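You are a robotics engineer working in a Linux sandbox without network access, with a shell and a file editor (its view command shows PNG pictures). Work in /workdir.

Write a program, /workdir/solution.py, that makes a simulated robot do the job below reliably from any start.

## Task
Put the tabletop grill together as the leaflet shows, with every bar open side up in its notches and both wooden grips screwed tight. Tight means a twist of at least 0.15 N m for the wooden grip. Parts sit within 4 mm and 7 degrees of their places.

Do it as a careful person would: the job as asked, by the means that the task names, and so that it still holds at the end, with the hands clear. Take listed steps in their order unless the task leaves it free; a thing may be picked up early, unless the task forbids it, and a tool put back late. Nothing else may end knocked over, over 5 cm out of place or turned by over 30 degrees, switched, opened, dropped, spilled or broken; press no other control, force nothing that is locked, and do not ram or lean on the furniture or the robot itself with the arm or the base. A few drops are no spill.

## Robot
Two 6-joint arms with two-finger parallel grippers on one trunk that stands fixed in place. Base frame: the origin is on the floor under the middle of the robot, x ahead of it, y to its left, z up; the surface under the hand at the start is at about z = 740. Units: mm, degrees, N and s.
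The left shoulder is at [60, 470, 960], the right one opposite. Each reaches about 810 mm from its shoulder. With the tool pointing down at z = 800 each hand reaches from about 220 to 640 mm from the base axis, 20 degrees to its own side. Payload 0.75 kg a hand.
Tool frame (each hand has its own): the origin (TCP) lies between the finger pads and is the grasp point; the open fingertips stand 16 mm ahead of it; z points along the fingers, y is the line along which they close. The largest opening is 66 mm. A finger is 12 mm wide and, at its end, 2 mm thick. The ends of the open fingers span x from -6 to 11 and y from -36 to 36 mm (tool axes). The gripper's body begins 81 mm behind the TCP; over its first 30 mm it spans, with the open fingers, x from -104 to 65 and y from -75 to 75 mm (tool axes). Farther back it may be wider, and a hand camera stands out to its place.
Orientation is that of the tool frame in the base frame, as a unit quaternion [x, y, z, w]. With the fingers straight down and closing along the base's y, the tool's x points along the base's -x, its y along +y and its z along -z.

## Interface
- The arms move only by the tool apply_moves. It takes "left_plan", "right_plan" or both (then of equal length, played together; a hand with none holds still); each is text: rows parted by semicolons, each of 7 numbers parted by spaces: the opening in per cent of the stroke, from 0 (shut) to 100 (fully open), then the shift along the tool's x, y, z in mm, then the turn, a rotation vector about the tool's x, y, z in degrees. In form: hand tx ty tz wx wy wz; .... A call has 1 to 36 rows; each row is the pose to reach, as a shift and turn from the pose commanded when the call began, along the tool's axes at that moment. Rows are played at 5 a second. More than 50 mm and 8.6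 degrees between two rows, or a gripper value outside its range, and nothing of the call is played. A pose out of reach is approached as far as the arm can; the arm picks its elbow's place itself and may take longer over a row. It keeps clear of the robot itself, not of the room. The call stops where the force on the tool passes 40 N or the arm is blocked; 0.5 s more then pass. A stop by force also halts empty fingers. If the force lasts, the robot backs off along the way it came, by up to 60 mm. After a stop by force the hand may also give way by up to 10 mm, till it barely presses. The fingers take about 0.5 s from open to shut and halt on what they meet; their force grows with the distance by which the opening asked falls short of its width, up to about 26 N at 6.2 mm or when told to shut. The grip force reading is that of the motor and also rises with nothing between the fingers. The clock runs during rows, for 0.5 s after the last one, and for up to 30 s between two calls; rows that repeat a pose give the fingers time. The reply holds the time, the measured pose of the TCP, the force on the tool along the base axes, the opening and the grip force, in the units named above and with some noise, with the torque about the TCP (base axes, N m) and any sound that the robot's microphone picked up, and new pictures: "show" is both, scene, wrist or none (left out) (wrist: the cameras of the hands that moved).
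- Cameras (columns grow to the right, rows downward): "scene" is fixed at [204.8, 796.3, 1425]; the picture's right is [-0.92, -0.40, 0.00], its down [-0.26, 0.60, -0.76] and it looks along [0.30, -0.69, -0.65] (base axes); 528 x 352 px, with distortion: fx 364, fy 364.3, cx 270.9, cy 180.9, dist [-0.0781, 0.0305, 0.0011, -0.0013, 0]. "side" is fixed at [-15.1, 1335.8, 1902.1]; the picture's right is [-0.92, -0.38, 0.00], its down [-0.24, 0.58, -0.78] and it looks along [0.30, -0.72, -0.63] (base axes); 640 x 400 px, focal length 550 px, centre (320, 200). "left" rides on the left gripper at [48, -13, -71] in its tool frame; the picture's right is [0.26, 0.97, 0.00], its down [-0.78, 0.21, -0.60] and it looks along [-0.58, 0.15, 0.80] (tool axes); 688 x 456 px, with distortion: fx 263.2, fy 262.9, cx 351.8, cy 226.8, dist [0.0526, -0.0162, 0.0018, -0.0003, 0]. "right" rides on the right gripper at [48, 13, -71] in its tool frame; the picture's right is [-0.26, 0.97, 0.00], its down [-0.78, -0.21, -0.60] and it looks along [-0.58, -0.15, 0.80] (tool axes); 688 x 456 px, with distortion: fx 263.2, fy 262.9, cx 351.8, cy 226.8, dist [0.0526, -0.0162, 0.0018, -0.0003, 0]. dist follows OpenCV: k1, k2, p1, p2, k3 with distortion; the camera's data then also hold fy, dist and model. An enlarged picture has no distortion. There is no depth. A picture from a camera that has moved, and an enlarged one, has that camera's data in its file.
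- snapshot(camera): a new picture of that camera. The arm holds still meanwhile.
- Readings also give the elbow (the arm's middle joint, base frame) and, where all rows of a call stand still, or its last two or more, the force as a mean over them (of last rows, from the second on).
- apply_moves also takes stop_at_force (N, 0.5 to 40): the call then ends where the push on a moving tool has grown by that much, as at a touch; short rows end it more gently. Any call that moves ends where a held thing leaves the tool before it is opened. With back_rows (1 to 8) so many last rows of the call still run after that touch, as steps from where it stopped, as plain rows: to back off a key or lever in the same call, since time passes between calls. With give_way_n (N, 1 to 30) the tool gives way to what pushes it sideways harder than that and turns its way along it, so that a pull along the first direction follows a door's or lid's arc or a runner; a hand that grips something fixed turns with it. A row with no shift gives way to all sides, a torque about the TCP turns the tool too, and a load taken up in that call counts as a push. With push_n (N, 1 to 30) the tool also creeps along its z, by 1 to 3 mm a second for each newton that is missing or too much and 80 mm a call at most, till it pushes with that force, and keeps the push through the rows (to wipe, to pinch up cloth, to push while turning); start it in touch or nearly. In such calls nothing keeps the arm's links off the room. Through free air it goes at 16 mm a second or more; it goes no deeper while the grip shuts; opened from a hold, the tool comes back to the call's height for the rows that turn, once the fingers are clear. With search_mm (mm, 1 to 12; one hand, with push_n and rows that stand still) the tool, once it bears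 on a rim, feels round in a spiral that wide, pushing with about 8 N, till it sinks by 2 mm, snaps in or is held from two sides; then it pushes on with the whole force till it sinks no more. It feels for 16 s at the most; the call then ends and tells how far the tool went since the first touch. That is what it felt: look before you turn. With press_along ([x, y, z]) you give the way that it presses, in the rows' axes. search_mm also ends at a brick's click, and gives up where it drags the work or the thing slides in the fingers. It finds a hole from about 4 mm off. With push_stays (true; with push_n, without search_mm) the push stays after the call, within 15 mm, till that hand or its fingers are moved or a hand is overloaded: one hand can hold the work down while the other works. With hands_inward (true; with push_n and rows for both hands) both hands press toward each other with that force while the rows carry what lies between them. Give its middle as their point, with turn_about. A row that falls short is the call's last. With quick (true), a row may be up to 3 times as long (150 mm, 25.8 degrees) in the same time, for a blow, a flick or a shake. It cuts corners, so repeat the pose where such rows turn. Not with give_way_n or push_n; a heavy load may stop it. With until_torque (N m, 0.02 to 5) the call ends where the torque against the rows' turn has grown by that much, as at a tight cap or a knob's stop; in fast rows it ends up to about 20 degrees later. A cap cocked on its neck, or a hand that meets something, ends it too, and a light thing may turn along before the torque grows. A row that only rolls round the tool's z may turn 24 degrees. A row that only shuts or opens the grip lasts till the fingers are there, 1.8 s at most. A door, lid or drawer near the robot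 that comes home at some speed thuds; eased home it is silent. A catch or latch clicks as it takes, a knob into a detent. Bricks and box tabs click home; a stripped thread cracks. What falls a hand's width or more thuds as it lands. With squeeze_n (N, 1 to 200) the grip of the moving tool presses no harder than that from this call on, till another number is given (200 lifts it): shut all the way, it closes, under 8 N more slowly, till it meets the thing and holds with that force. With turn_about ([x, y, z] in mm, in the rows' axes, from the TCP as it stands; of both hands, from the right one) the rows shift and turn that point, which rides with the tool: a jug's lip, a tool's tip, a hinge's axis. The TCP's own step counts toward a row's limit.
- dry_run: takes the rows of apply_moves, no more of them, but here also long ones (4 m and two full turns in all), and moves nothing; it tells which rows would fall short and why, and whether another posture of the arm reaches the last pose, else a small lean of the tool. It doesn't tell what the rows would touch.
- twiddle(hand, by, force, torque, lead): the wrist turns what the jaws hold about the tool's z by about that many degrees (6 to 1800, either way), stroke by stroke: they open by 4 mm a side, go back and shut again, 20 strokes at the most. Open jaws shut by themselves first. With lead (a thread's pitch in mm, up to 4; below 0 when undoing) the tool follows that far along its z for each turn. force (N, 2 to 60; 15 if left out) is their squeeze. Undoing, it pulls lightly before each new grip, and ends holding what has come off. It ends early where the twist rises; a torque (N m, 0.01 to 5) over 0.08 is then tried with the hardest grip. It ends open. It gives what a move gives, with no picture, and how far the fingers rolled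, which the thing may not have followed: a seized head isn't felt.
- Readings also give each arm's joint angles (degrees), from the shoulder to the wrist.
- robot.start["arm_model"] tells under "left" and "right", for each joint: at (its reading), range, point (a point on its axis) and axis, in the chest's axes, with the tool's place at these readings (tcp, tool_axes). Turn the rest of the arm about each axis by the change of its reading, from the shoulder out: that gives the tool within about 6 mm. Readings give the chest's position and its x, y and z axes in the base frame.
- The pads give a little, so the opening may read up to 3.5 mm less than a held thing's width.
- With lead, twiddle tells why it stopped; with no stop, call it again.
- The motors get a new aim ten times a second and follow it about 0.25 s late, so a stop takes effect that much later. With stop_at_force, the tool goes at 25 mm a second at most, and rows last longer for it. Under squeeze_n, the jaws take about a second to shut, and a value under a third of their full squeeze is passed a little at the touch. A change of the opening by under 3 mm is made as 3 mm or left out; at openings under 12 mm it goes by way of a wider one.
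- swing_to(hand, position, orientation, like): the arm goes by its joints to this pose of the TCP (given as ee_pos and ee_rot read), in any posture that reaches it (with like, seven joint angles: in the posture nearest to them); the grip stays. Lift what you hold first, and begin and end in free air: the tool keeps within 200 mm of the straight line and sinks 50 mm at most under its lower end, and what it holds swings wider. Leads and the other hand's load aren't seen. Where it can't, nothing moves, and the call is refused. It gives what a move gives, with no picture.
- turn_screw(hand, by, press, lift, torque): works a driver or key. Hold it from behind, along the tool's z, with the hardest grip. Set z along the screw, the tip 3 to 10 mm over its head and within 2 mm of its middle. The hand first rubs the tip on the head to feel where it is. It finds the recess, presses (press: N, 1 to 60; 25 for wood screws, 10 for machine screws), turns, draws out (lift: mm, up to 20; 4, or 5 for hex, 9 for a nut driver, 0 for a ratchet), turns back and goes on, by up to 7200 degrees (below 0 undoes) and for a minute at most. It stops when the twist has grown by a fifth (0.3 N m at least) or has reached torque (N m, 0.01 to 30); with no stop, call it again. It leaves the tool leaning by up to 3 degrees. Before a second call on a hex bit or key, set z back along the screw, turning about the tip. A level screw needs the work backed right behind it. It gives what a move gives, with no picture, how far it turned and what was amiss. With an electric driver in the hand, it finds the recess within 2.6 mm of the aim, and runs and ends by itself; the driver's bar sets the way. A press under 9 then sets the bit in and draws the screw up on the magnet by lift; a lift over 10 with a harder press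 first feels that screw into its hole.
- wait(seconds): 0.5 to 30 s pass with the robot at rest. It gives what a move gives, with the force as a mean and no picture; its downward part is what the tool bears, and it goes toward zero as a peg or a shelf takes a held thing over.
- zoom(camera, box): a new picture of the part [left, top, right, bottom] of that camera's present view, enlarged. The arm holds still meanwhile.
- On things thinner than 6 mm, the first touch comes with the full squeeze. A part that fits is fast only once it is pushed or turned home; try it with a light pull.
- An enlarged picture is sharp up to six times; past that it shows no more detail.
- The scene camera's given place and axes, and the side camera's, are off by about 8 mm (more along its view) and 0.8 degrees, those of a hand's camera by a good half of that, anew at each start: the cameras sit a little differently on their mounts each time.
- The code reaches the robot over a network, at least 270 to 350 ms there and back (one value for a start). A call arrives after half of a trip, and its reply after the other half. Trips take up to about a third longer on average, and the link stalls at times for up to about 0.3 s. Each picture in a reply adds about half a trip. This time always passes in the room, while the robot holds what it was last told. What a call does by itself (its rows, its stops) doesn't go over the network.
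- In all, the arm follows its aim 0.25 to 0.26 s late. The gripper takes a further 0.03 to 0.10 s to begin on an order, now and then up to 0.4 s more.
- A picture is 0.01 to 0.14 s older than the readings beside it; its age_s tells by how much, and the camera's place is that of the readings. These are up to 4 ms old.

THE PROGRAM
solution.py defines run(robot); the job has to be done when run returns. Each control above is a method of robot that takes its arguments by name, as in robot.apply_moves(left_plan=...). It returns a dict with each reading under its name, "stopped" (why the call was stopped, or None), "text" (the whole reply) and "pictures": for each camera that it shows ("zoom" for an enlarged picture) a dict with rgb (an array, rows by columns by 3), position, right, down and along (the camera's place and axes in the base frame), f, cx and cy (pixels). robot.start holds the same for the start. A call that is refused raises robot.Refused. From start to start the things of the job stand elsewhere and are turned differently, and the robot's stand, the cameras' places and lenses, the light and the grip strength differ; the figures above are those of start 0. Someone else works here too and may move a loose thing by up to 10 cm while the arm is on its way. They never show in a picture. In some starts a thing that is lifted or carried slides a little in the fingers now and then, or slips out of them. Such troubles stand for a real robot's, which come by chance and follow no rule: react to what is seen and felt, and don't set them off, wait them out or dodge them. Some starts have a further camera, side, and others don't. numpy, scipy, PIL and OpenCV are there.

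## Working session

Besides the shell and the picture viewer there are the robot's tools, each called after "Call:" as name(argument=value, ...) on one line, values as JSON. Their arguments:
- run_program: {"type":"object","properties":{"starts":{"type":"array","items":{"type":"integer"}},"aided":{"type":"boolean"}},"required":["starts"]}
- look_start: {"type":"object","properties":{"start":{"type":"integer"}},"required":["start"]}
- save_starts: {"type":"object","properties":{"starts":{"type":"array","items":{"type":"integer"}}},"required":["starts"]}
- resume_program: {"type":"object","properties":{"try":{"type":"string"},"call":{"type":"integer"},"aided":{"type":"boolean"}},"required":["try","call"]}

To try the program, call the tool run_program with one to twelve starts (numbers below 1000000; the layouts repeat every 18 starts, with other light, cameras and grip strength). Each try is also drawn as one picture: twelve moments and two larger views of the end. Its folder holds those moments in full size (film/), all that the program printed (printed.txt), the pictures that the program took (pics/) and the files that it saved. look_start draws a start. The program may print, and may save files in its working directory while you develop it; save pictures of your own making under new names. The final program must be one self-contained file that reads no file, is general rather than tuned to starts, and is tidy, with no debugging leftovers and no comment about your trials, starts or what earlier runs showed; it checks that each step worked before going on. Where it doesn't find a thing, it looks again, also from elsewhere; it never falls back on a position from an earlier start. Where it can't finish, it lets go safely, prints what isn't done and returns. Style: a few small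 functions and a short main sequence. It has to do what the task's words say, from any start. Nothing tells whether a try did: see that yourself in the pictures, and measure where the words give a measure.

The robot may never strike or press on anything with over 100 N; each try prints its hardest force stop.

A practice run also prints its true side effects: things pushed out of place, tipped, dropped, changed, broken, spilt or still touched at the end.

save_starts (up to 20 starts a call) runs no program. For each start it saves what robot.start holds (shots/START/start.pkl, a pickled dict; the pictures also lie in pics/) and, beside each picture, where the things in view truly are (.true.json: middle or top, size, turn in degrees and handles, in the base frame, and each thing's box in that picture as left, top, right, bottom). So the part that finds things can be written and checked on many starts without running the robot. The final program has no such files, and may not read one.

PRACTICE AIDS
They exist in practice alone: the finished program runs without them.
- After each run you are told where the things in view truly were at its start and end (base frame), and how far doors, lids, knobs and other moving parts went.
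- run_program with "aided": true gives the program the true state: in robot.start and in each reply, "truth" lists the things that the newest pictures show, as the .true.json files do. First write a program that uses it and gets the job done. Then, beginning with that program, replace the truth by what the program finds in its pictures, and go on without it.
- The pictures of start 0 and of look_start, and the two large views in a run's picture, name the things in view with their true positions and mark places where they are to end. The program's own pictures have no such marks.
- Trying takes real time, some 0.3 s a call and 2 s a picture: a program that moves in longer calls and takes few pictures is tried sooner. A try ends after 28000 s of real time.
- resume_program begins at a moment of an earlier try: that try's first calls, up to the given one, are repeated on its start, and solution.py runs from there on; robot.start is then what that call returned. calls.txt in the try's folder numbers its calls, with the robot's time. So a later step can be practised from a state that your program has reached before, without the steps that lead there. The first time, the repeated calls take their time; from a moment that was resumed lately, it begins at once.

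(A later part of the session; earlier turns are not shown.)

```bash
cd /workdir; cat src/a_geom.py src/b_shapes.py src/c_vision.py
```

```text
"""Puts the tabletop grill together with two arms, guided by the hand cameras.

Every thing is a union of convex solids. Its edges are matched in the pictures, and one Kalman filter
keeps the places of the things together with the errors of the arms. Units: mm, degrees, N.
"""
import collections
import contextlib
import copy
import functools
import itertools

import cv2
import numpy as np
from numpy.linalg import inv, norm, solve
from scipy import ndimage
from scipy.spatial import ConvexHull
from scipy.spatial.transform import Rotation

TABLE = 740.0
DEG = np.pi / 180
RANDOM = np.random.default_rng(0)

Fit = collections.namedtuple("Fit", "pose quality count information pull")


# ---------------------------------------------------------------- frames and arm kinematics

def shift(x=0.0, y=0.0, z=0.0):
    p = np.stack(np.broadcast_arrays(x, y, z), -1)
    T = np.tile(np.eye(4), p.shape[:-1] + (1, 1))
    T[..., :3, 3] = p
    return T


def turn(axis, degrees):
    a = np.radians(degrees)
    i, j = {"x": (1, 2), "y": (2, 0), "z": (0, 1)}[axis]
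    T = np.tile(np.eye(4), np.shape(a) + (1, 1))
    T[..., i, i] = T[..., j, j] = np.cos(a)
    T[..., j, i], T[..., i, j] = np.sin(a), -np.sin(a)
    return T


def frame(step):
    """The frame for a rotation vector followed by a shift (six numbers)."""
    step = np.asarray(step, float)
    T = shift(*step.T[3:])
    T[..., :3, :3] = Rotation.from_rotvec(step[..., :3] * DEG).as_matrix()
    return T


def step_of(T):
    return np.concatenate([Rotation.from_matrix(T[..., :3, :3]).as_rotvec() / DEG, T[..., :3, 3]], -1)


def adjoint(T):
    """Carries a small step from the axes of T into the axes that T is given in."""
    R = T[:3, :3]
    return np.block([[R, np.zeros((3, 3))], [np.cross(T[:3, 3], R.T).T * DEG, R]])


def carry(T, points):
    return points @ np.swapaxes(T[..., :3, :3], -1, -2) + T[..., None, :3, 3]


def unit(v):
    return v / (norm(v, axis=-1, keepdims=True) + 1e-12)


def heading(T):
    return np.degrees(np.arctan2(T[..., 1, 0], T[..., 0, 0]))


def grid(*axes):
    return [a.ravel() for a in np.meshgrid(*axes, indexing="ij")]


UPPER_ARM, FOREARM, HAND = np.array([59.55, 0, 300]), 300.0, 199.74
JOINT_LOW = np.array([-100, -95, 31, -168, 12, -170])
JOINT_HIGH = np.array([100, 68, 165, 168, 122, 170])


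def shoulder(side):
    """side is 1 for the right arm and -1 for the left one."""
    return np.array([60, -470 * side, 960.0])


def links(side, q):
    """The frames after each of the six joints; the last one is the tool."""
    q = np.moveaxis(q, -1, 0)
    steps = [shift(*shoulder(side)) @ turn("z", side * q[0]), turn("y", q[1]), shift(*UPPER_ARM) @ turn("y", q[2]),
             shift(z=FOREARM) @ turn("z", side * q[3]), turn("y", q[4]), shift(z=HAND) @ turn("z", side * q[5])]
    return list(itertools.accumulate(steps, np.matmul))


def forward(side, q):
    return links(side, q)[-1]


def jacobian(side, q):
    """Columns: the step in base axes that one degree of each joint makes."""
    axes = zip(links(side, q), (2, 1, 1, 2, 1, 2))
    return np.column_stack([adjoint(T)[:, k] * (side if k == 2 else 1) for T, k in axes])


def inverse(side, T):
    """Joint angles for tool poses; where these are out of reach the tool falls short, with the elbow past its limit."""
    x, y, z = np.moveaxis(T[..., :3, 3] - HAND * T[..., :3, 2] - shoulder(side), -1, 0)
    upper, crook = norm(UPPER_ARM), np.degrees(np.arctan2(UPPER_ARM[0], UPPER_ARM[2]))
    bend = np.arccos(np.clip((x * x + y * y + z * z - upper ** 2 - FOREARM ** 2) / (2 * upper * FOREARM), -1, 0.96))
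    waist = np.degrees(np.arctan2(y, x))
    lean = np.degrees(np.arctan2(np.hypot(x, y), z) - np.arctan2(FOREARM * np.sin(bend), upper + FOREARM * np.cos(bend)))
    W = turn("y", -lean - bend / DEG) @ turn("z", -waist) @ T
    wrist = np.degrees([side * np.arctan2(W[..., 1, 2], W[..., 0, 2]), np.arccos(np.clip(W[..., 2, 2], -1, 1)),
                        side * np.arctan2(W[..., 2, 1], -W[..., 2, 0])])
    return np.stack([side * waist, lean - crook, bend / DEG + crook, *wrist], -1)


def joint_room(q):
    """Degrees left to the nearest joint limit; negative beyond it."""
    return np.minimum(q - JOINT_LOW, JOINT_HIGH - q).min(-1)


def camera_mount(side):
    quaternion = (0.19172, 0.24915, -0.75234, -0.5789) if side > 0 else (0.24915, 0.19172, -0.5789, -0.75234)
    return frame([*Rotation.from_quat(quaternion).as_rotvec() / DEG, 48.2, 12.6 * side, -70.8])


# ---------------------------------------------------------------- shapes

def block(xs, ys, zs):
    return np.column_stack(grid(xs, ys, zs)).astype(float)


def prism(outline, ends, axis):
    return np.concatenate([np.insert(np.array(outline, float), axis, end, 1) for end in ends])


def circle(x, y, z, radius, count=24):
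    a = np.linspace(0, 2 * np.pi, count + 1)
    return np.column_stack([x + radius * np.cos(a), y + radius * np.sin(a), np.full(count + 1, z)])


def lathe(x, y, profile, count=24):
    return np.concatenate([circle(x, y, z, radius, count)[1:] for radius, z in profile])


def mirrored(solids, axis):
    return solids + [s * np.where(np.arange(3) == axis, -1, 1) for s in solids]


def skin(solids, spacing):
    """Points spread over the edges and faces of convex solids."""
    points = []
    for solid in solids:
        for triangle in solid[ConvexHull(solid).simplices]:
            n = int(norm(triangle - np.roll(triangle, 1, 0), axis=1).max() / spacing * 1.5) + 1
            points.append(np.array([(i, j, n - i - j) for i in range(n + 1) for j in range(n + 1 - i)]) @ triangle / n)
    corners = np.concatenate(solids)
    points = np.concatenate(points)
    return np.concatenate([corners, points[np.unique(np.round(points / spacing), axis=0, return_index=True)[1]]])


def facets(corners):
    """The planes of a convex solid, and its edges as rows of two ends and two normals."""
    hull = ConvexHull(corners)
    normals, edges = hull.equations[:, :3], []
    for i, k in np.ndindex(hull.neighbors.shape):
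        j = hull.neighbors[i, k]
        if i < j and normals[i] @ normals[j] < 0.9999:
            edges.append([*corners[np.delete(hull.simplices[i], k)], normals[i], normals[j]])
    return np.unique(hull.equations.round(5) + 0.0, axis=0), edges


class Shape:
    """A union of convex solids with sample points on its edges and drawn lines, those of rare directions first."""

    def __init__(self, solids, lines=(), spacing=4.0, outlined=None):
        self.solids, self.lines = solids, list(lines)
        planes, edges = zip(*map(facets, solids))
        self.planes, self.firsts = np.concatenate(planes), np.cumsum([0] + [len(p) for p in planes[:-1]])
        self.corners = np.concatenate(solids)
        self.low, self.high = self.corners.min(0), self.corners.max(0)
        self.middle, self.radius = (self.low + self.high) / 2, norm(self.high - self.low) / 2
        drawn = [[a, b, np.zeros(3), np.zeros(3)] for line in lines for a, b in zip(line, line[1:])]
        edges = np.array(sum(edges[:outlined], drawn))
        counts = np.maximum(1, np.round(norm(edges[:, 1] - edges[:, 0], axis=1) / spacing)).astype(int)
        a, b, n1, n2 = np.repeat(edges, counts, 0).transpose(1, 0, 2)
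        points = a + (b - a) * np.concatenate([(np.arange(n) + 0.5) / n for n in counts])[:, None]
        along, smooth = unit(b - a), (n1 * n2).sum(1) > 0.8
        buried = np.mean([self.distance(points + 0.3 * (np.cos(t) * n1 + np.sin(t) * np.cross(along, n1))) < 0
                          for t in (np.arange(16) + 0.5) * np.pi / 8], 0)
        keep = np.flatnonzero((buried < np.where(smooth, 0.55, 0.43)) | ~n1.any(1))
        common = (along[keep] @ (along[keep].T @ along[keep]) * along[keep]).sum(1)
        keep = keep[np.argsort(RANDOM.random(len(keep)) * common ** 0.7)]
        self.points, self.along, self.n1, self.n2, self.smooth = (v[keep] for v in (points, along, n1, n2, smooth))

    def skin(self):
        return skin(self.solids, 5)

    def heights(self, points):
        return points @ self.planes[:, :3].T + self.planes[:, 3]

    def distance(self, points):
        """About how far points lie outside the shape; negative inside."""
        return np.maximum.reduceat(self.heights(points), self.firsts, -1).min(-1)

    def hides(self, points, eye, grow=-0.12):
        height = self.heights(points)
        rise = self.heights(eye) - height
        rise[abs(rise) < 1e-9] = 1e-9
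        t = (grow - height) / rise
        enter = np.maximum.reduceat(np.where(rise < 0, t, 0), self.firsts, 1)
        leave = np.minimum.reduceat(np.where(rise > 0, t, 1), self.firsts, 1)
        return (np.maximum(enter, 0) < np.minimum(leave, 1)).any(1)

    def seen_from(self, eye):
        """Indices of the edge points that show; a rounded surface has an edge only on its outline."""
        ray = eye - self.points
        shown = np.flatnonzero(~self.smooth | ((ray * self.n1).sum(1) * (ray * self.n2).sum(1) < 0))
        return shown[~self.hides(self.points[shown], eye)]


def tray(x, y, floor, top, wall):
    return ([block((-x, x), (-y, y), floor)] + mirrored([block((-x, x), (y - wall, y), (floor[1], top))], 1)
            + mirrored([block((x - wall, x), (wall - y, y - wall), (floor[1], top))], 0))


def firebox_shape():
    """Origin: the middle of the board's underside. The ring is toward -y."""
    end = tray(122, 72, (46, 50), 95, 3)[:3] + mirrored([block((-40, 40), (39, 42), (50, 57))], 1)
    half = [block((119, 122), (-69, 69), (50, 80)), block((86.5, 89.5), (-20, 20), (50, 57)),
            prism([(-47.4, 80), (47.4, 80), (47.4, 92), (44.4, 95), (-44.4, 95), (-47.4, 92)], (119, 122), 0),
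            block((90, 109.3), (-102.8, -72), (75.3, 78.3)), block((90, 109.3), (-102.8, -100), (78.3, 85)),
            block((90, 109.3), (-75, -72), (78.3, 85)), block((106.5, 109.3), (-100, -75), (78.3, 85))]
    half += mirrored([prism([(52.6, 80), (69, 80), (69, 95), (55.6, 95), (52.6, 92)], (119, 122), 0),
                      block((105, 119), (55, 69), (17, 46))], 1)
    box = [s + (0, 17.5, 0) for s in end + mirrored(half, 0)]
    board = [block((-190, 190), (-102.5, 102.5), (0, 17)), lathe(0, -78.5, [(20.8, 17), (20.8, 26)])]
    studs = mirrored([lathe(168, 0, [(3, 17), (3, 29.5)], 12)], 0)
    return Shape(box + board + studs, [circle(0, -78.5, 26, 17.7)])


def bearer_shape():
    teeth = [prism([(x, 28), (x + 30, 28), (x + 21, 37), (x + 9, 37)], (-2, 2), 1) for x in range(-90, 90, 30)]
    ends = mirrored([prism([(90, 28), (130, 28), (130, 37), (99, 37)], (-2, 2), 1)], 0)
    return Shape([block((-117.5, 117.5), (-2, 2), (0, 8.3)), block((-130, 130), (-2, 2), (8.3, 28))] + teeth + ends)


def bar_shape():
    flank, wall = [(0, 0), (8, 8), (6.7, 8.5), (0, 1.8)], [(8, 8), (8, 17.5), (6.7, 17.5), (6.7, 8.5)]
    lugs = mirrored([prism([(38.3, 1), (47, 1), (47, -1), (44, -4.3), (38.3, -4.3)], (-1.2, 1.2), 1)], 0)
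    return Shape(mirrored([prism(flank, (-88, 88), 0), prism(wall, (-88, 88), 0)], 1) + lugs, spacing=3)


def board_shape():
    holders = [block((68, 92), (y + 2.9 * s, y + 8.6 * s), (8, 19.5)) for y in (56, 94) for s in (1, -1)]
    pegs = [lathe(125, y, [(2.3, 8), (2.3, 16)], 12) for y in (-35, -85)]
    return Shape([block((-160, 160), (-112.5, 112.5), (0, 8))] + mirrored(holders, 0) + pegs, outlined=1)


def rack_shape():
    teeth = [prism([(y, 14.5), (y + 30, 14.5), (y + 22.5, 22), (y + 7.5, 22)], (56, 64), 0) for y in range(-90, 90, 30)]
    teeth += mirrored([prism([(90, 14.5), (106, 14.5), (106, 22), (97.5, 22)], (56, 64), 0)], 1)
    rails = mirrored([block((56, 64), (-106, 106), (8, 14.5))] + teeth, 0)
    return Shape([block((-105, 105), (-112.5, 112.5), (0, 8))] + rails, outlined=1)


def gripper_solids(width):
    sections = [(16, -1, 9, 0, 2), (-36, -21, 19, 5, 25), (-50, -27, 32, 7, 30), (-81, -27, 24, 7, 30)]
    finger = np.concatenate([block((x0, x1), (width / 2 + y0, width / 2 + y1), [z]) for z, x0, x1, y0, y1 in sections])
    return mirrored([finger], 1) + [
        block((-27, 24), (-75, 75), (-111, -81)), block((-32, 32), (-35, 35), (-215, -111)),
        prism([(-104, -95), (-62, -113), (-72, -136), (-114, -118)], (-23, 23), 1),
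        prism([(40, -76), (60, -62), (72, -80), (52, -94)], (-27, 27), 1)]


def finger_shape():
    """The clear edges of the open fingers, which show how the hand camera sits on its mount."""
    ends = [((7.3, 33.2, 15.8), (0.7, 33, 15.7)), ((-1.5, 33.2, 13.6), (-25.7, 40.1, -47.7)),
            ((1, 35.5, -4.7), (-15.8, 40.2, -50.1)), ((3, 35.7, -5.7), (9.1, 39.3, -39.1)),
            ((9.2, 35.6, 14.3), (17.2, 54.8, -28.4))]
    return Shape(gripper_solids(66)[3:4], mirrored([np.linspace(a, b, 2) for a, b in ends], 1), 1.5)


FIREBOX, BEARER, BAR, BOARD, RACK = firebox_shape(), bearer_shape(), bar_shape(), board_shape(), rack_shape()
PAN = Shape(tray(85, 37.5, (0, 2), 19.5, 2) + [block((-18.5, 18.5), (-2.8, 2.8), (2, 37.5))], spacing=3)
GUTTER = Shape(tray(105, 11, (0, 1.6), 16.5, 1.6), spacing=3)
CUP = Shape([lathe(0, 0, [(14.5, 0), (16.3, 0.8), (17, 2.5), (17, 34)])], [circle(0, 0, 34, 14.3)], 2)
GRIP = Shape([lathe(0, 0, [(11, 0), (11, 12)]),
              lathe(0, 0, [(11, 12), (13, 13.8), (13.8, 16.5), (13.8, 45), (13.1, 47.5), (11.3, 49.3), (8.8, 50)])], spacing=2)


# ---------------------------------------------------------------- pictures

class Picture:
    """A hand camera's picture without distortion. Poses given to it are in the camera's axes."""

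    def __init__(self, data):
        rgb, size = data["rgb"], data["rgb"].shape[1::-1]
        lens = np.array([[data["f"], 0, data["cx"]], [0, data.get("fy", data["f"]), data["cy"]], [0, 0, 1]])
        if "dist" in data:
            straight = cv2.getOptimalNewCameraMatrix(lens, np.array(data["dist"]), size, 0)[0]
            rgb, lens = cv2.undistort(rgb, lens, np.array(data["dist"]), None, straight), straight
        self.rgb, self.size, self.focal, self.centre = rgb, np.array(size), lens.diagonal()[:2], lens[:2, 2]
        self.log = cv2.GaussianBlur(np.log(rgb.astype(np.float32) + 20), (0, 0), 0.8)
        self.fields = {}

    def project(self, points):
        return self.focal * points[..., :2] / np.maximum(points[..., 2:], 1) + self.centre

    def shows(self, points, border=4):
        pixels = self.project(points)
        return (points[..., 2] > 20) & (pixels > border).all(-1) & (pixels < self.size - 1 - border).all(-1)

    def at(self, image, pixels, border=cv2.BORDER_CONSTANT):
        """Reads an image at a table of pixels."""
        parts = np.array_split(pixels.astype(np.float32), 1 + len(pixels) // 30000)
        return np.concatenate([cv2.remap(image, part, None, cv2.INTER_LINEAR, borderMode=border) for part in parts])

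    def normals(self, points, along):
        tangent = unit(self.project(points + 0.1 * along) - self.project(points))
        return tangent[..., ::-1] * (-1, 1)

    def field(self, blur):
        """How clearly an edge runs through each pixel, as a vector at twice the angle of its normal."""
        if not self.fields:
            gx, gy = (cv2.Sobel(self.log, cv2.CV_32F, *order) / 4 for order in ((1, 0), (0, 1)))
            doubled = np.dstack([(gx * gx - gy * gy).sum(2), (2 * gx * gy).sum(2)])
            self.fields[0] = unit(doubled) * np.clip((np.sqrt(norm(doubled, axis=2, keepdims=True)) - 0.03) / 0.2, 0, 1)
        if blur not in self.fields:
            self.fields[blur] = cv2.GaussianBlur(self.fields[0], (0, 0), blur)
        return self.fields[blur]

    def without(self, pixels):
        """A copy that is blind to the edges at these pixels."""
        blind, mask = copy.copy(self), np.zeros(self.size[::-1], np.uint8)
        mask[tuple(np.round(pixels).astype(int).T[::-1])] = 1
        blind.fields = {0: self.field(0) * (1 - cv2.dilate(mask, np.ones((5, 5), np.uint8)))[..., None]}
        return blind

    def rate(self, pixels, normals, blur):
        """For each row of pixels, how well the picture's edges agree with the given normals."""
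        doubled = np.stack([normals[..., 0] ** 2 - normals[..., 1] ** 2, 2 * normals.prod(-1)], -1)
        return (self.at(self.field(blur), pixels) * doubled.astype(np.float32)).sum(-1).mean(-1)

    def tint(self, points, weights):
        """How well the colours at each row of points suit a thing, from -1 to 1."""
        colours = self.at(self.log, self.project(points))
        return (np.clip(colours @ weights[:3] + weights[3], -1, 1) * self.shows(points)).mean(-1)

    def nearest_edges(self, pixels, normals, reach):
        """How far along its normal each pixel's nearest edge lies, and how clear it is (0 to 1)."""
        steps = np.arange(-reach - 2, reach + 3)
        across = pixels[:, None] + normals[:, None] * steps[:, None]
        profile = np.mean([self.at(self.log, across + t * normals[:, None, ::-1] * (1, -1), cv2.BORDER_REPLICATE)
                           for t in (-3, -1.5, 0, 1.5, 3)], 0)
        slope = norm(profile[:, 2:] - profile[:, :-2], axis=2)
        peaks = (slope[:, 1:-1] >= slope[:, :-2]) & (slope[:, 1:-1] > slope[:, 2:])
        best = (np.minimum(slope[:, 1:-1], 0.3) * peaks * np.exp(-2 * (steps[2:-2] / reach) ** 2)).argmax(1)
        rows = np.arange(len(best))
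        a, b, c = (slope[rows, best + k] for k in range(3))
        offset = steps[2:-2][best] + np.clip(0.5 * (a - c) / (a - 2 * b + c - 1e-9), -0.5, 0.5)
        return offset, np.clip((b - 0.025) / 0.1, 0, 1) * peaks[rows, best]

    def slopes(self, pose, points):
        """How the pixels of a shape's points move with a small step of the shape."""
        moved = carry(pose @ frame(1e-3 * np.eye(6)), points)
        return np.moveaxis(self.project(moved) - self.project(carry(pose, points)), 0, -1) * 1e3


def unhidden(picture, points, screens):
    """Indices of the points that the picture shows; screens are (shape, pose, margin) that may hide them."""
    shown = np.flatnonzero(picture.shows(points))
    for screen, place, margin in screens:
        own, eye = carry(inv(place), points[shown]), inv(place)[:3, 3]
        near = np.flatnonzero(norm(np.cross(unit(own - eye), screen.middle - eye), axis=1) < screen.radius + margin)
        if len(near):
            shown = np.delete(shown, near[screen.hides(own[near], eye, margin)])
    return shown


def visible(picture, shape, pose, screens):
    shown = shape.seen_from(inv(pose)[:3, 3])
    return shown[unhidden(picture, carry(pose, shape.points[shown]), screens)]


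def sweep(picture, shape, shown, pose, doubt):
    """Tries many poses drawn with the covariance doubt, then ever closer round the best ones."""
    shown = shown[:160]
    points, root = carry(pose, shape.points[shown]), np.linalg.cholesky(doubt)
    pixels, normals = picture.project(points), picture.normals(points, shape.along[shown] @ pose[:3, :3].T)
    moves = (picture.slopes(pose, shape.points[shown]) @ root).astype(np.float32)
    spread = np.sqrt((moves ** 2).sum((1, 2)).mean())
    draws, scale = np.zeros((1, 6)), 1.3
    while scale * spread > 0.5:
        blur = np.clip(np.round(scale * spread / 3) / 2, 0.5, 4)
        children = np.repeat(draws, (int(min(3000, 300 * spread)) if len(draws) == 1 else 750) // len(draws), 0)
        draws = np.concatenate([draws, children + scale * RANDOM.normal(size=children.shape)])
        shifted = pixels + (draws.astype(np.float32) @ moves.reshape(-1, 6).T).reshape(len(draws), -1, 2)
        score = picture.rate(shifted, normals, blur)
        score -= 0.006 * abs(score.max()) * (draws ** 2).sum(1)
        draws, scale = draws[np.argsort(-score)[:25]], scale * 0.45
    return pose @ frame(root @ draws[0]), norm(moves @ draws[0], axis=1).mean()


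def align(picture, shape, pose, doubt, screens=()):
    """Fits a shape's edges near a pose; None where too little of it shows."""
    start, prior, moved = pose, inv(doubt), np.inf
    for share in (1, 0.15, 0):
        if moved > 2:
            shown = visible(picture, shape, pose, screens)
        if len(shown) < 12:
            return None
        if share and moved > 8:
            pose, moved = sweep(picture, shape, shown, pose, share * doubt)
    for reach in (4, 3, 3):
        points = carry(pose, shape.points[shown])
        normals = picture.normals(points, shape.along[shown] @ pose[:3, :3].T)
        offset, clarity = picture.nearest_edges(picture.project(points), normals, reach)
        J = np.einsum("ni,nij->nj", normals, picture.slopes(pose, shape.points[shown]))
        scale = picture.focal[0] / points[:, 2]
        trust, step = clarity * np.minimum(1, 0.6 * scale) / (6 + scale ** 2), np.zeros(6)
        for _ in range(3):
            weight = trust / (1 + ((offset - J @ step) / (0.4 * reach)) ** 2) ** 2
            information, pull = J.T @ (J * weight[:, None]), J.T @ (weight * offset)
            step = solve(information + prior, pull - prior @ step_of(inv(start) @ pose))
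        pose = pose @ frame(step)
    met = clarity * (abs(offset - J @ step) < 1 + 0.15 * scale)
    return Fit(pose, met.mean(), len(shown), information, pull - information @ step)
```

```bash
cd /workdir; cat src/d_world.py src/e_parts.py
```

```text
# ---------------------------------------------------------------- what is known of arms and things

FINGERS = finger_shape()
OPEN = 66.0


@functools.lru_cache(None)
def gripper_shape(width, solids=None):
    return Shape(gripper_solids(width)[:solids], spacing=50)


def variance(spread):
    return np.diag(np.square(np.array(spread, float)))


class Arm:
    """An arm's readings and errors: offsets of its six joints, of its base and of its camera."""

    def __init__(self, name, start):
        self.name, self.side = name, 1 if name == "right" else -1
        self.errors, self.slot, self.mount = np.zeros(18), None, camera_mount(self.side)
        self.aim, self.sense, self.trim, self.opening, self.held = None, np.zeros(6), np.zeros((2, 6)), OPEN, None
        self.adrift = False
        self.sample = Picture(start["pictures"][name])
        self.read(start)
        self.bias = (self.given_tool(start["pictures"][name]) - forward(self.side, self.q))[:3, 3]

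    def read(self, reply):
        """The joint readings are coarse, so the finer reading of the tool's place sharpens them."""
        q = np.delete(reply[self.name + "_joint angles"], 2)
        tcp = forward(self.side, q)[:3, 3]
        J = (adjoint(shift(*-tcp)) @ jacobian(self.side, q))[3:]
        self.q = q + np.linalg.pinv(J) @ (reply[self.name + "_ee_pos"] - tcp)
        self.width, self.torque = reply[self.name + "_grip_width"], reply[self.name + "_torque"]

    def given_tool(self, data):
        axes = Rotation.from_matrix(np.column_stack([data["right"], data["down"], data["along"]]))
        return frame([*axes.as_rotvec() / DEG, *data["position"]]) @ inv(self.mount)

    def base(self):
        return shift(*shoulder(self.side)) @ frame(self.errors[6:12]) @ shift(*-shoulder(self.side))

    def tool(self, q=None):
        """Where the tool truly is at these joint readings."""
        return self.base() @ forward(self.side, (self.q if q is None else q) + self.errors[:6])

    def joints(self, tool):
        """The joint readings at which the tool truly is at this pose."""
        return inverse(self.side, inv(self.base()) @ tool) - self.errors[:6]

    def lens(self):
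        return self.mount @ frame(self.errors[12:])

    def tool_slopes(self, q):
        return np.hstack([jacobian(self.side, q + self.errors[:6]), adjoint(shift(*shoulder(self.side))), np.zeros((6, 6))])

    def first_doubt(self):
        """The hand may be turned by some degrees against its reading, but is shifted by some millimetres only."""
        doubt = variance([1.2, 0.8, 0.8, 2.5, 2, 2.5, 0.15, 0.15, 0.05, 2, 2, 1.2, 0.5, 0.5, 0.5, 4, 4, 8])
        middle = shift(400, -100 * self.side, 800)
        G = (adjoint(inv(middle)) @ self.tool_slopes(inverse(self.side, middle @ turn("y", 180))))[3:]
        return inv(inv(doubt) + G.T @ G / 5 ** 2)


class Thing:
    """pose is in the base frame, in the tool's axes while an arm holds the thing, and None while it is lost."""

    def __init__(self, kind):
        self.kind, self.shape = kind, kind.shape
        self.pose, self.holder, self.grasp, self.slot, self.tight = None, None, None, None, False
        self.last = (450, 0)

    def where(self):
        return self.holder.tool() @ self.pose if self.holder else self.pose

    def bears(self, poses):
        return (abs(inv(self.pose) @ poses)[..., :2, 3] < self.shape.high[:2]).all(-1)

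    def lose(self):
        self.last = tuple(self.where()[:2, 3])
        if self.holder:
            self.holder.held = None
        self.pose, self.holder = None, None


View = collections.namedtuple("View", "picture arm q width")


def camera_of(view):
    return view.arm.tool(view.q) @ view.arm.lens()


class World:
    """A Kalman filter over the errors of both arms and the poses of all things."""

    def __init__(self, robot, arms, things):
        self.robot, self.arms, self.things, self.barriers, self.table = robot, arms, things, [], None
        self.box, self.board, self.rack = things[:3]
        ends = np.cumsum([18] * len(arms) + [6] * len(things))
        for member, first, end in zip(arms + things, [0, *ends], ends):
            member.slot = slice(first, end)
        self.doubt = np.eye(ends[-1])
        for arm in arms:
            self.doubt[arm.slot, arm.slot] = arm.first_doubt()

    def known(self, *but):
        return [thing for thing in self.things if thing.pose is not None and thing not in but]

    def riders(self, board):
        """The parts that stand on a board, or in the firebox."""
        parts = [thing for thing in self.known() if thing.kind.grasps and not thing.holder and not board.kind.grasps]
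        return [part for part in parts if board.bears(part.pose)]

    def other(self, arm):
        return self.arms[arm is self.arms[0]]

    def save(self):
        return self.doubt.copy(), [arm.errors.copy() for arm in self.arms], [thing.pose for thing in self.things]

    def restore(self, saved):
        self.doubt = saved[0].copy()
        for arm, errors in zip(self.arms, saved[1]):
            arm.errors = errors.copy()
        for thing, pose in zip(self.things, saved[2]):
            thing.pose = pose

    def put(self, thing, pose, spread):
        """Starts anew on a thing's pose; spread is along the base's axes, or the tool's for a held thing."""
        thing.pose = pose
        self.doubt[thing.slot] = self.doubt[:, thing.slot] = 0
        self.doubt[thing.slot, thing.slot] = self.own_axes(thing, spread)

    def loosen(self, thing, spread):
        """Allows that a thing has moved, together with what stands on it."""
        G = np.zeros((len(self.doubt), 6))
        for other in [thing] + self.riders(thing):
            G[other.slot] = adjoint(inv(other.pose) @ thing.pose)
        self.doubt += G @ self.own_axes(thing, spread) @ G.T

    def drift(self, arm, travelled):
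        """An arm's errors are not quite the same in another posture."""
        joints = slice(arm.slot.start, arm.slot.start + 6)
        self.doubt[joints, joints] += variance([0.03, 0.04, 0.04, 0.1, 0.1, 0.1]) * min(1, travelled.max() / 40)

    def own_axes(self, thing, spread):
        middle = carry(thing.pose, thing.shape.middle[None])[0]
        A = adjoint(inv(thing.pose) @ shift(*middle))
        return A @ variance(spread) @ A.T

    def relative(self, view, thing):
        """A thing's pose in a view, and how it depends on all unknowns."""
        camera, G = camera_of(view), np.zeros((6, len(self.doubt)))
        place = view.arm.tool(view.q) @ thing.pose if thing.holder is view.arm else thing.where()
        A = adjoint(inv(place))
        G[:, thing.slot] = np.eye(6)
        G[:, view.arm.slot][:, 12:] = -A @ adjoint(camera)
        if thing.holder is not view.arm:
            G[:, view.arm.slot] -= A @ view.arm.tool_slopes(view.q)
            if thing.holder:
                G[:, thing.holder.slot] += A @ thing.holder.tool_slopes(thing.holder.q)
        return inv(camera) @ place, G

    def screens(self, view, thing):
        """Whatever may stand between the camera and a thing."""
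        back = inv(camera_of(view))
        hands = [(gripper_shape(round(view.width), 2), inv(view.arm.lens()), 1.0)]
        hands += [(gripper_shape(round(arm.width)), back @ arm.tool(), 3.0) for arm in self.arms if arm is not view.arm]
        return hands + [(other.shape, back @ other.where(), -0.3) for other in self.known(thing)]

    def fit(self, view, thing, spread):
        pose, G = self.relative(view, thing)
        doubt = G @ self.doubt @ G.T + self.own_axes(thing, spread)
        return align(view.picture, thing.shape, pose, doubt, self.screens(view, thing))

    def learn(self, view, thing, fit, spread=None):
        """Takes a fit in. One that contradicts what was known shows that the thing has moved by up to spread."""
        H, noise, total = fit.information, self.own_axes(thing, (0.05, 0.05, 0.05, 0.2, 0.2, 0.2)), 0
        pose, G = self.relative(view, thing)
        gap = step_of(inv(pose) @ fit.pose)
        if spread and gap @ solve(np.eye(6) + H @ (G @ self.doubt @ G.T + noise), H @ gap) > 20:
            self.loosen(thing, spread)
        for _ in range(3):
            gain = self.doubt @ G.T @ inv(np.eye(6) + H @ (G @ self.doubt @ G.T + noise))
            change = gain @ (fit.pull + H @ (gap + (G * total).sum(1))) - total
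            total = total + change
            for arm in self.arms:
                arm.errors += change[arm.slot]
            for other in self.known():
                other.pose = other.pose @ frame(change[other.slot])
            shrink = gain @ H @ G @ self.doubt
            pose, G = self.relative(view, thing)
            gap = step_of(inv(pose) @ fit.pose)
        self.doubt -= (shrink + shrink.T) / 2

    def learn_mount(self, arm, pictures):
        """The fingers alone stay sharp in the mean of an arm's pictures."""
        picture = copy.copy(pictures[0])
        picture.log, picture.fields = np.log(np.mean([np.exp(p.log) for p in pictures], 0)), {}
        mount = slice(arm.slot.start + 12, arm.slot.stop)
        A = adjoint(arm.mount)
        fit = max((align(picture, FINGERS, inv(arm.mount @ shift(z=z)), A @ self.doubt[mount, mount] @ A.T)
                   for z in (-8, 0, 8)), key=lambda fit: fit.quality)
        arm.errors[12:] = step_of(inv(fit.pose @ arm.mount))
        self.doubt[mount, mount] = variance((0.25, 0.25, 0.25, 0.35, 0.35, 0.4))
        return fit.quality > 0.65


# ---------------------------------------------------------------- the parts and their places

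Kind = collections.namedtuple("Kind", "name shape tint core least stances spins grasps seats", defaults=[(), ()])
Grasp = collections.namedtuple("Grasp", "tool opening width cost")

GREY, RED, YELLOW = np.array([-6, 0, 6, 2.3]), np.array([3, -3, 0, -1.9]), np.array([-4, 8, -4, -0.6])
ONE_WAY, BOTH_WAYS, ALL_ROUND = turn("z", [0]), turn("z", [0, 180]), turn("z", np.arange(0, 360, 15))
RACK_SEATS, HOLDER_SEATS, PEG_SEATS = shift(0, np.arange(-90, 91, 30), 14.5), shift(0, [56, 94], 8), shift(125, [-35, -85], 8)


def loaded(carrier, part, seats):
    return Shape(carrier.solids + [carry(seat, solid) for seat in seats for solid in part.solids], spacing=6)


def pinches(offsets, ys, z, opening, width, cost=0):
    """Grasps across a long part with the fingertips at height z; the hand may lean along the part."""
    return [Grasp(shift(x, y, z) @ turn("y", 180 + lean) @ shift(-4, 0, -16), opening, width,
                  cost + (lean / 25) ** 2 + 1.5 * (x / max(1, *offsets)) ** 2)
            for x in offsets for y in ys for lean in range(-40, 41, 8)]


def round_grasps(z, depth, leans, opening, width):
    """Grasps across a round part's axis at height z, with the fingertips depth beyond that point."""
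    return [Grasp(shift(z=z) @ turn("y", 180 + lean) @ shift(-3 * (lean != 0), 0, depth - 16), opening, width, 0)
            for lean in leans]


def along(half, y, z):
    return block(np.linspace(-half, half, 8 // len(y)), y, [z])


BOX = Kind("firebox", FIREBOX, GREY, along(100, (-30, 65), 60), 0.5, ONE_WAY, ONE_WAY)
PARTS_BOARD = Kind("parts board", loaded(BOARD, BEARER, HOLDER_SEATS), GREY, along(110, (56, 94), 26), 0.4, ONE_WAY, ONE_WAY)
BAR_RACK = Kind("bar rack", loaded(RACK, BAR, RACK_SEATS), GREY, along(70, (-60, 60), 24), 0.4, ONE_WAY, BOTH_WAYS)
COAL_PAN = Kind("coal pan", PAN, GREY, along(72, (-25, 25), 10), 0.52, ONE_WAY, BOTH_WAYS,
                pinches((-8, 0, 8), [0], 20, 22, 5.6), shift([0], 17.5, 50))
GREASE_CUP = Kind("grease cup", CUP, RED, block((-9, 9), (-9, 9), (8, 26)), 0.25, turn("y", [0, 90]), ALL_ROUND,
                  round_grasps(26, 6, (0, 12, -12, 24, -24, 36, -36), 46, 34) + round_grasps(17, 6, (45, -45, 90, -90), 46, 34),
                  shift([0], -78.5, 19))
GREASE_GUTTER = Kind("grease gutter", GUTTER, GREY, along(95, [0], 8), 0.55, turn("x", [0, 90]), BOTH_WAYS,
                     pinches((-40, -20, 0, 20, 40), (-10.2, 10.2), 6, 11, 1.6), shift([0], -70, 78.3))
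NOTCHED_BEARER = Kind("bearer", BEARER, GREY, along(115, [0], 18), 0.42, turn("x", [0, 90]), BOTH_WAYS,
                      pinches((-30, -15, 0, 15, 30), [0], 14, 18, 4) + pinches((-30, -15, 15, 30), [0], 20, 14, 4, 2),
                      shift(0, [67.5, -32.5], 72))
GRILL_BAR = Kind("bar", BAR, GREY, along(80, [0], 9), 0.55, turn("x", [0, 61, 90, 180]), BOTH_WAYS,
                 pinches((-30, -15, 0, 15, 30), [0], 8.5, 24, 16) + pinches((-20, 0, 20), (-7.35, 7.35), 9, 11, 1.3, 8),
                 shift(np.arange(-90, 91, 30), 17.5, 100) @ turn("z", 90))
WOODEN_GRIP = Kind("wooden grip", GRIP, YELLOW, circle(0, 0, 4, 9, 8)[1:], 0.42, turn("y", [0, 90]), ALL_ROUND,
                   round_grasps(43, 6, [0], 38, 27.6) + round_grasps(36, 7, (25, -25, 40, -40, 50, -50, 65, -65, 90, -90), 38, 27.6),
                   shift([-168, 168], 0, 19))
LEAFLET_ORDER = (COAL_PAN, GREASE_CUP, GREASE_GUTTER, NOTCHED_BEARER, GRILL_BAR, WOODEN_GRIP)
```

```bash
cd /workdir; cat src/f_search.py src/g_motion.py
```

```text
# ---------------------------------------------------------------- searching

FAR = 650
SLACK, SEATED, ANYHOW = (0.1, 0.1, 0.1, 0.4, 0.4, 0.4), (1.5, 1.5, 1, 2, 2, 1), (6, 6, 4, 6, 6, 4)
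LEVEL, FLAT = (0.02, 0.02, 2, 8, 8, 0.05), (0.7, 0.7, 4, 6, 6, 0.7)


class Relief:
    """The height of whatever stands on the table, on a grid of one millimetre."""

    def __init__(self, solids):
        self.maps = {0: np.full((1600, 1000), TABLE, np.float32)}
        for solid in sorted(solids, key=lambda solid: solid[:, 2].max()):
            cv2.fillConvexPoly(self.maps[0], cv2.convexHull(self.cells(solid)), solid[:, 2].max())

    @staticmethod
    def cells(points):
        return np.clip(points[..., :2] + (0.5, 800.5), 0, (999, 1599)).astype(np.int32)

    def room(self, points, margin=0):
        """How far each row of points could sink if all that stands there were wider by margin."""
        if margin not in self.maps:
            self.maps[margin] = cv2.dilate(self.maps[0], cv2.getStructuringElement(cv2.MORPH_ELLIPSE, (2 * margin + 1,) * 2))
        cells = self.cells(points)
        return (points[..., 2] - self.maps[margin][cells[..., 1], cells[..., 0]]).min(-1)


def relief_of(things, solids=()):
    return Relief([carry(thing.pose, s) for thing in things if not thing.holder for s in thing.shape.solids] + list(solids))


def lowered(relief, shape, poses):
    """The poses at which a shape comes to rest when it is let down from the given ones."""
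    return shift(z=-relief.room(carry(poses, shape.skin[::1 + len(shape.skin) // 60]))) @ poses


def edge_scores(picture, shape, poses, blur):
    """A rough match of many poses: it takes all edges that face the camera as seen."""
    some = slice(500 if shape.smooth.mean() > 0.5 else 200)
    ray = -(poses[:, None, :3, 3] @ poses[:, :3, :3]) - shape.points[some]
    a, b = (ray * shape.n1[some]).sum(2), (ray * shape.n2[some]).sum(2)
    facing = np.where(shape.smooth[some], a * b < 0, np.maximum(a, b) >= 0)
    points = carry(poses, shape.points[some])
    normals = picture.normals(points, shape.along[some] @ np.swapaxes(poses[:, :3, :3], 1, 2))
    return picture.rate(picture.project(points), normals * facing[..., None], blur) / (facing.mean(1) + 1e-3)


def unexplained(world, view):
    """The view's picture without the edges of the things that are known."""
    points = [np.zeros((0, 3))]
    for thing in world.known():
        pose = world.relative(view, thing)[0]
        points.append(carry(pose, thing.shape.points[visible(view.picture, thing.shape, pose, world.screens(view, thing))]))
    return view.picture.without(view.picture.project(np.concatenate(points)))


def contrast(picture, kind, poses):
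    """How much the colour inside a thing at each pose suits it, and that round it does not."""
    middle, half = kind.core.mean(0), np.ptp(kind.core, axis=0) / 2 + 12 + kind.shape.radius / 6
    rim = middle + half * np.delete(block((-1, 0, 1), (-1, 0, 1), [0]), 4, 0)
    return picture.tint(carry(poses, kind.core), kind.tint) - 0.5 * picture.tint(carry(poses, rim), kind.tint)


def starting_poses(world, view, kind, relief, area):
    """Resting poses within an area (x, y, radius) at which the picture has the colour of a kind of thing."""
    picture, back, middle, radius = view.picture, inv(camera_of(view)), kind.core.mean(0), kind.shape.radius
    x, y = grid(*(c + np.arange(-area[2], area[2], 3 + radius / 40) for c in area[:2]))
    spots = np.column_stack([x, y, middle[2] - relief.room(np.column_stack([x, y, 0 * x])[:, None])])
    probes = [[0, 0, 0]] if radius < 150 else circle(0, 0, 0, 20, 6)
    spots = spots[picture.tint(carry(back, spots[:, None] + probes), kind.tint) > (0.05 if radius < 150 else -0.3)]
    spots = spots[unhidden(picture, carry(back, spots), world.screens(view, None))]
    yaws = np.arange(0, 360, max(3.6, 400 / radius))
    turns = np.concatenate([turn("z", yaws[yaws < 360 / (len(kind.spins) if stance[2, 2] > 0.9 else 1)]) @ stance
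                            for stance in kind.stances]) @ shift(*-middle)
    poses = [turns[:0]]
    for level in (spots[:, 2] < TABLE + middle[2] + 20, spots[:, 2] >= TABLE + middle[2] + 20):
        if level.any():
            tints = np.array([contrast(picture, kind, back @ shift(*spots[level].T) @ T) for T in turns])
            j, i = np.unravel_index(np.argsort(-(tints + 0.2 * RANDOM.random(tints.shape)).ravel())[:3000], tints.shape)
            poses.append(shift(*spots[level][i].T) @ turns[j])
    return np.concatenate(poses)


def guesses(world, view, kind, area):
    """A few unlike resting poses that suit the picture's colours and unexplained edges best."""
    picture, back, shape = unexplained(world, view), inv(camera_of(view)), kind.shape
    relief = relief_of(world.known() if kind.grasps else [])
    poses, found = starting_poses(world, view, kind, relief, area), []
    scale = picture.focal[0] / norm(carry(back, np.array([[*area[:2], TABLE]])))
    for size in (3, 2, 1, 1) if len(poses) else ():
        poses = lowered(relief, shape, poses)
        scores = edge_scores(picture, shape, back @ poses, np.ceil(size * scale * 2.5) / 2)
        found = distinct(poses, scores * (1 + picture.tint(carry(back @ poses, kind.core), kind.tint)), shape, 8 * size, 12 / size)
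        pivots = np.repeat([pose @ shift(*shape.middle) for _, pose in found], 60, 0)
        steps = RANDOM.normal(size=(4, len(pivots))) * size * (np.arange(len(pivots)) % 60 > 0)
        places = shift(*pivots[:, :3, 3].T)
        poses = shift(*steps[:2] * 0.7) @ places @ turn("z", steps[2] * 50 / shape.radius) @ inv(places) @ pivots
        poses = poses @ shift(steps[3] * shape.high[0] / 25) @ shift(*-shape.middle)
    return found[:3]


def distinct(poses, scores, shape, count, apart):
    """The best poses with their scores, leaving out those close to a better one."""
    ends = carry(poses, np.array([shape.middle, shape.high]))
    scores, found = scores.copy(), []
    while len(found) < count and scores.max() > -9:
        best = scores.argmax()
        found.append((scores[best], poses[best]))
        scores[norm(ends - ends[best], axis=2).max(1) < apart] = -9
    return found


def confirm(world, thing, pose, spread, views):
    """Places a thing and refines its pose in the views that show much of it; returns the evidence for it."""
    world.put(thing, pose, spread)
    marks = []
    for view in views:
        pose = world.relative(view, thing)[0]
        fit = norm(pose[:3, 3]) < FAR and view.picture.shows(carry(pose, thing.kind.core)).any() and world.fit(view, thing, SLACK)
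        if fit and fit.count > 0.35 * len(thing.shape.seen_from(inv(pose)[:3, 3])):
            marks.append((fit.count, fit.quality, view.picture.tint(carry(fit.pose, thing.kind.core)[None], thing.kind.tint)[0]))
            if fit.quality > 0.8 * thing.kind.least:
                world.learn(view, thing, fit)
    count, quality, tint = np.reshape(marks, (-1, 3)).T
    if not marks or tint.mean() < 0 or count @ (quality - thing.kind.least) < 0 or overlaps(world, thing):
        return 0
    return count @ (quality - 0.8 * thing.kind.least)


def overlaps(world, thing):
    """Whether a thing would take the room of another of its own sort, part or board."""
    points = carry(thing.pose, thing.shape.skin[::10])
    for other in world.known(thing):
        own = carry(inv(other.where()), points)
        if bool(other.kind.grasps) == bool(thing.kind.grasps) and ((own > other.shape.low) & (own < other.shape.high)).all(1).mean() > 0.15:
            return True
    return False


def hunt(world, thing, trials, views):
    """Settles on the best of the trials, each a pose, its spread and the view to begin with. True if one suits."""
    thing.pose = None
    before = world.save()
    best = (0, before)
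    for pose, spread, first in trials:
        evidence = confirm(world, thing, pose, spread, [first] + [view for view in views if view is not first])
        if evidence > best[0]:
            best = (evidence, world.save())
        world.restore(before)
    world.restore(best[1])
    return thing.pose is not None


def lies_flat(relief, shape, poses):
    """Whether all that is under a shape is level with its underside."""
    points = carry(poses, shape.skin[::1 + len(shape.skin) // 60])
    points[..., 2] = points[..., 2].min(-1, keepdims=True)
    return abs(relief.room(points[..., None, :])).max(-1) < 1.5


def trials_in(world, views, kind, area):
    relief = relief_of(world.known())
    found = [(score, pose, view) for view in views for score, pose in guesses(world, view, kind, area)]
    found.sort(key=lambda guess: -guess[0])
    return [(pose, LEVEL if not kind.grasps else FLAT if lies_flat(relief, kind.shape, pose) else ANYHOW, view)
            for score, pose, view in found if score > (0.6 if kind.grasps else 0.35) * found[0][0]]


def observe(world, view):
    """Refines the known things that a view shows, and returns those that it bears out."""
    matched = []
    for thing in world.known():
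        fit = norm(world.relative(view, thing)[0][:3, 3]) < FAR and world.fit(view, thing, SLACK)
        if fit and fit.count > 25 and fit.quality > thing.kind.least:
            world.learn(view, thing, fit, (2, 2, 2, 3, 3, 2) if thing.kind.grasps else (0, 0, 1, 3, 3, 0))
            matched.append(thing)
    return matched


# ---------------------------------------------------------------- moving

HOME = np.array([10, -20, 100, 0, 90, 0.0])
HAND_BALLS = np.array([[0, 0, -200, 55], [0, 0, -145, 55], [0, 0, -95, 80], [-85, 0, -115, 42], [55, 0, -80, 38],
                       [0, 0, -45, 62], [0, 0, 0, 40]])


class Trouble(Exception):
    """A step that did not go as planned."""


@functools.lru_cache(None)
def hand_points(width):
    solids = gripper_solids(width)
    return np.concatenate([skin(solids[:2], 4), skin(solids[2:], 14)])


def bulk(arm):
    """Points on the hand and on what it holds, in the tool's axes."""
    if arm.held:
        return np.concatenate([hand_points(round(arm.width)), carry(arm.held.pose, arm.held.shape.skin)])
    return hand_points(round(max(arm.width, arm.opening)))


def obstacles(world, *but):
    return relief_of(world.known(*but), world.barriers)


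def balls(arm, q):
    """Spheres round the forearm, the hand and what it holds."""
    frames, own = links(arm.side, q), HAND_BALLS
    if arm.held:
        own = np.concatenate([own, np.insert(carry(arm.held.pose, arm.held.kind.core), 3, 25, 1)])
    forearm = shift(z=np.arange(0, 300, 60))[:, :3, 3]
    return np.concatenate([carry(frames[2], forearm), carry(frames[5], own[:, :3])], -2), np.r_[[45] * 5, own[:, 3]]


def arm_gap(arm, q, other, other_q):
    (a, ra), (b, rb) = balls(arm, q), balls(other, other_q)
    return (norm(a[..., :, None, :] - b[..., None, :, :], axis=-1) - ra[:, None] - rb).min((-1, -2))


def order(world, control, **arguments):
    """Calls one of the robot's controls and takes the readings."""
    try:
        reply = getattr(world.robot, control)(**arguments)
    except world.robot.Refused as refusal:
        raise Trouble(refusal)
    for arm in world.arms:
        arm.read(reply)
    return reply


def note_stop(arm, reply):
    """After a stop the commanded pose is no longer known well."""
    if reply["stopped"]:
        arm.aim, arm.sense, arm.adrift = arm.q.copy(), np.zeros(6), True
        if arm.held and "left the tool" in reply["stopped"]:
            arm.held.lose()
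    return reply["stopped"]


def lead(arm, q, sense):
    """How far ahead of each joint its aim lies while it turns in this sense. The shoulder's grows with its load."""
    load = 0.68 * np.sin((q[1] + 11) * DEG) + 0.41 * np.sin((q[1] + q[2]) * DEG)
    play, sag = arm.trim + [[0.13, 0.47 + 0.78 * load, 0.4, 0.17, 0.17, 0.12], [0, 1.68 * load, 0.33, 0, 0.1, 0]]
    return sense * play - sag


def swing(world, arm, q):
    """Goes to joint angles by the robot's own means, after which the commanded pose is known."""
    aim = q + lead(arm, q, 0)
    T = forward(arm.side, aim)
    reply = order(world, "swing_to", hand=arm.name, position=T[:3, 3].tolist(), like=np.insert(q, 2, 0).tolist(),
                  orientation=Rotation.from_matrix(T[:3, :3]).as_quat().tolist())
    arm.aim, arm.sense, arm.adrift = aim, np.zeros(6), False
    note_stop(arm, reply)


def command(world, arm, aims, **options):
    """Sends joint aims as rows; returns why the robot stopped, if it did."""
    for first in range(0, len(aims), 22):
        part = np.array(aims[first:first + 22])
        steps = step_of(inv(forward(arm.side, arm.aim)) @ forward(arm.side, part))
        rows = ";".join(" ".join(f"{v:.3f}" for v in (arm.opening / OPEN * 100, *step[3:], *step[:3])) for step in steps)
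        reply = order(world, "apply_moves", **{arm.name + "_plan": rows}, **options)
        arm.aim = part[-1]
        if note_stop(arm, reply):
            return reply["stopped"]


def between(arm, start, end, stride=45.0):
    """Joint angles on the way from start to end, at most stride apart."""
    T = forward(arm.side, np.linspace(start, end, 9))
    steps = step_of(inv(T[:-1]) @ T[1:])
    count = 8 * max(norm(steps[:, 3:], axis=1).max() / stride, norm(steps[:, :3], axis=1).max() / 7.5)
    return list(np.linspace(start, end, int(count) + 2)[1:])


def follow(world, arm, path, onward=False, **options):
    """Goes along joint angles, each joint led by as much as it trails. onward builds on the lead that it has now."""
    at, aims = arm.q, [arm.aim]
    extra = onward * (arm.aim - at - lead(arm, at, arm.sense))
    for q in path:
        moves = abs(q - at) > 0.03
        arm.sense, at = np.where(moves, np.sign(q - at), arm.sense), np.where(moves, q, at)
        aims += between(arm, aims[-1], at + lead(arm, at, arm.sense) + extra)
    world.drift(arm, abs(np.diff([arm.q, *path], axis=0)).sum(0))
    stopped = command(world, arm, aims[1:] + aims[-1:] * (not onward), **options)
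    if stopped:
        raise Trouble(stopped)


def line(arm, start, end, stride):
    step = step_of(inv(start) @ end)
    count = int(max(norm(step[3:]) / stride, norm(step[:3]) / 5)) + 1
    return list(arm.joints(start @ frame(np.outer(np.arange(1, count + 1) / count, step))))


def nudge(world, arm, tool, marks):
    """A short step that brings marks (tool axes) to where they are at a tool pose; the big joints turn back only for much."""
    points, twists, weights = carry(arm.tool(), marks), arm.tool_slopes(arm.q)[:, :6].T, (1, 1, 0.5)
    J = ((np.cross(twists[:, None, :3] * DEG, points) + twists[:, None, 3:]) * weights).reshape(6, -1).T
    error = ((carry(tool, marks) - points) * weights).ravel()
    step = np.linalg.lstsq(J, error, rcond=None)[0]
    free = (step * arm.sense >= 0) | (abs(step) > (0, 0.6, 0.5, 0, 0, 0))
    follow(world, arm, [arm.q + np.linalg.lstsq(J * free, error, rcond=None)[0]], onward=True)


def settle(world, arm, tool, marks, within):
    """Corrects in free air until the marks are at their places."""
    for _ in range(4):
        if norm((carry(arm.tool(), marks) - carry(tool, marks)) * (1, 1, 0.3), axis=1).max() < within:
            break
        nudge(world, arm, tool, marks)


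def way(world, arm, goal):
    """The lowest clear path to joint angles: straight up, across by the joints, straight down."""
    relief, points, ends = obstacles(world), bulk(arm), arm.tool(np.array([arm.q, goal]))
    heights = (0, 25, 50, 80, 120, 170, 230, 300)
    for up, down in sorted(itertools.product(heights, heights), key=sum):
        rise = line(arm, ends[0], shift(z=up) @ ends[0], 15) if up else [arm.q]
        fall = line(arm, ends[1], shift(z=down) @ ends[1], 25)[::-1] if down else []
        across = between(arm, rise[-1], (fall + [goal])[0], 15)
        path = rise + across[2::3] + fall + [goal]
        if joint_room(np.array(path)).min() > -6 and relief.room(carry(arm.tool(np.array(rise[-1:] + across)), points), 10).min() > 12:
            return path
    raise Trouble("no clear way")


def travel(world, arm, goal):
    if arm.adrift:
        follow(world, arm, line(arm, arm.tool(), shift(z=15) @ arm.tool(), 8))
        swing(world, arm, arm.q.clip(JOINT_LOW + 2, JOINT_HIGH - 2))
    other = world.other(arm)
    path = way(world, arm, goal)
    if arm_gap(arm, np.array(path), other, other.q).min() < 15 and norm(other.q - HOME) > 5 and goal is not HOME:
        travel(world, other, HOME)
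    follow(world, arm, path)
    miss = (arm.q - goal).clip(-0.5, 0.5) * (abs(path[0] - goal) > 3)
    arm.trim += 0.15 * np.array([-arm.sense * miss, miss])


def set_opening(world, arm, opening, **options):
    """Lets the arm go slack where it is and moves the fingers."""
    arm.opening, arm.sense = opening, 0.5 * arm.sense
    command(world, arm, [arm.q + lead(arm, arm.q, arm.sense)] * 2, **options)
```

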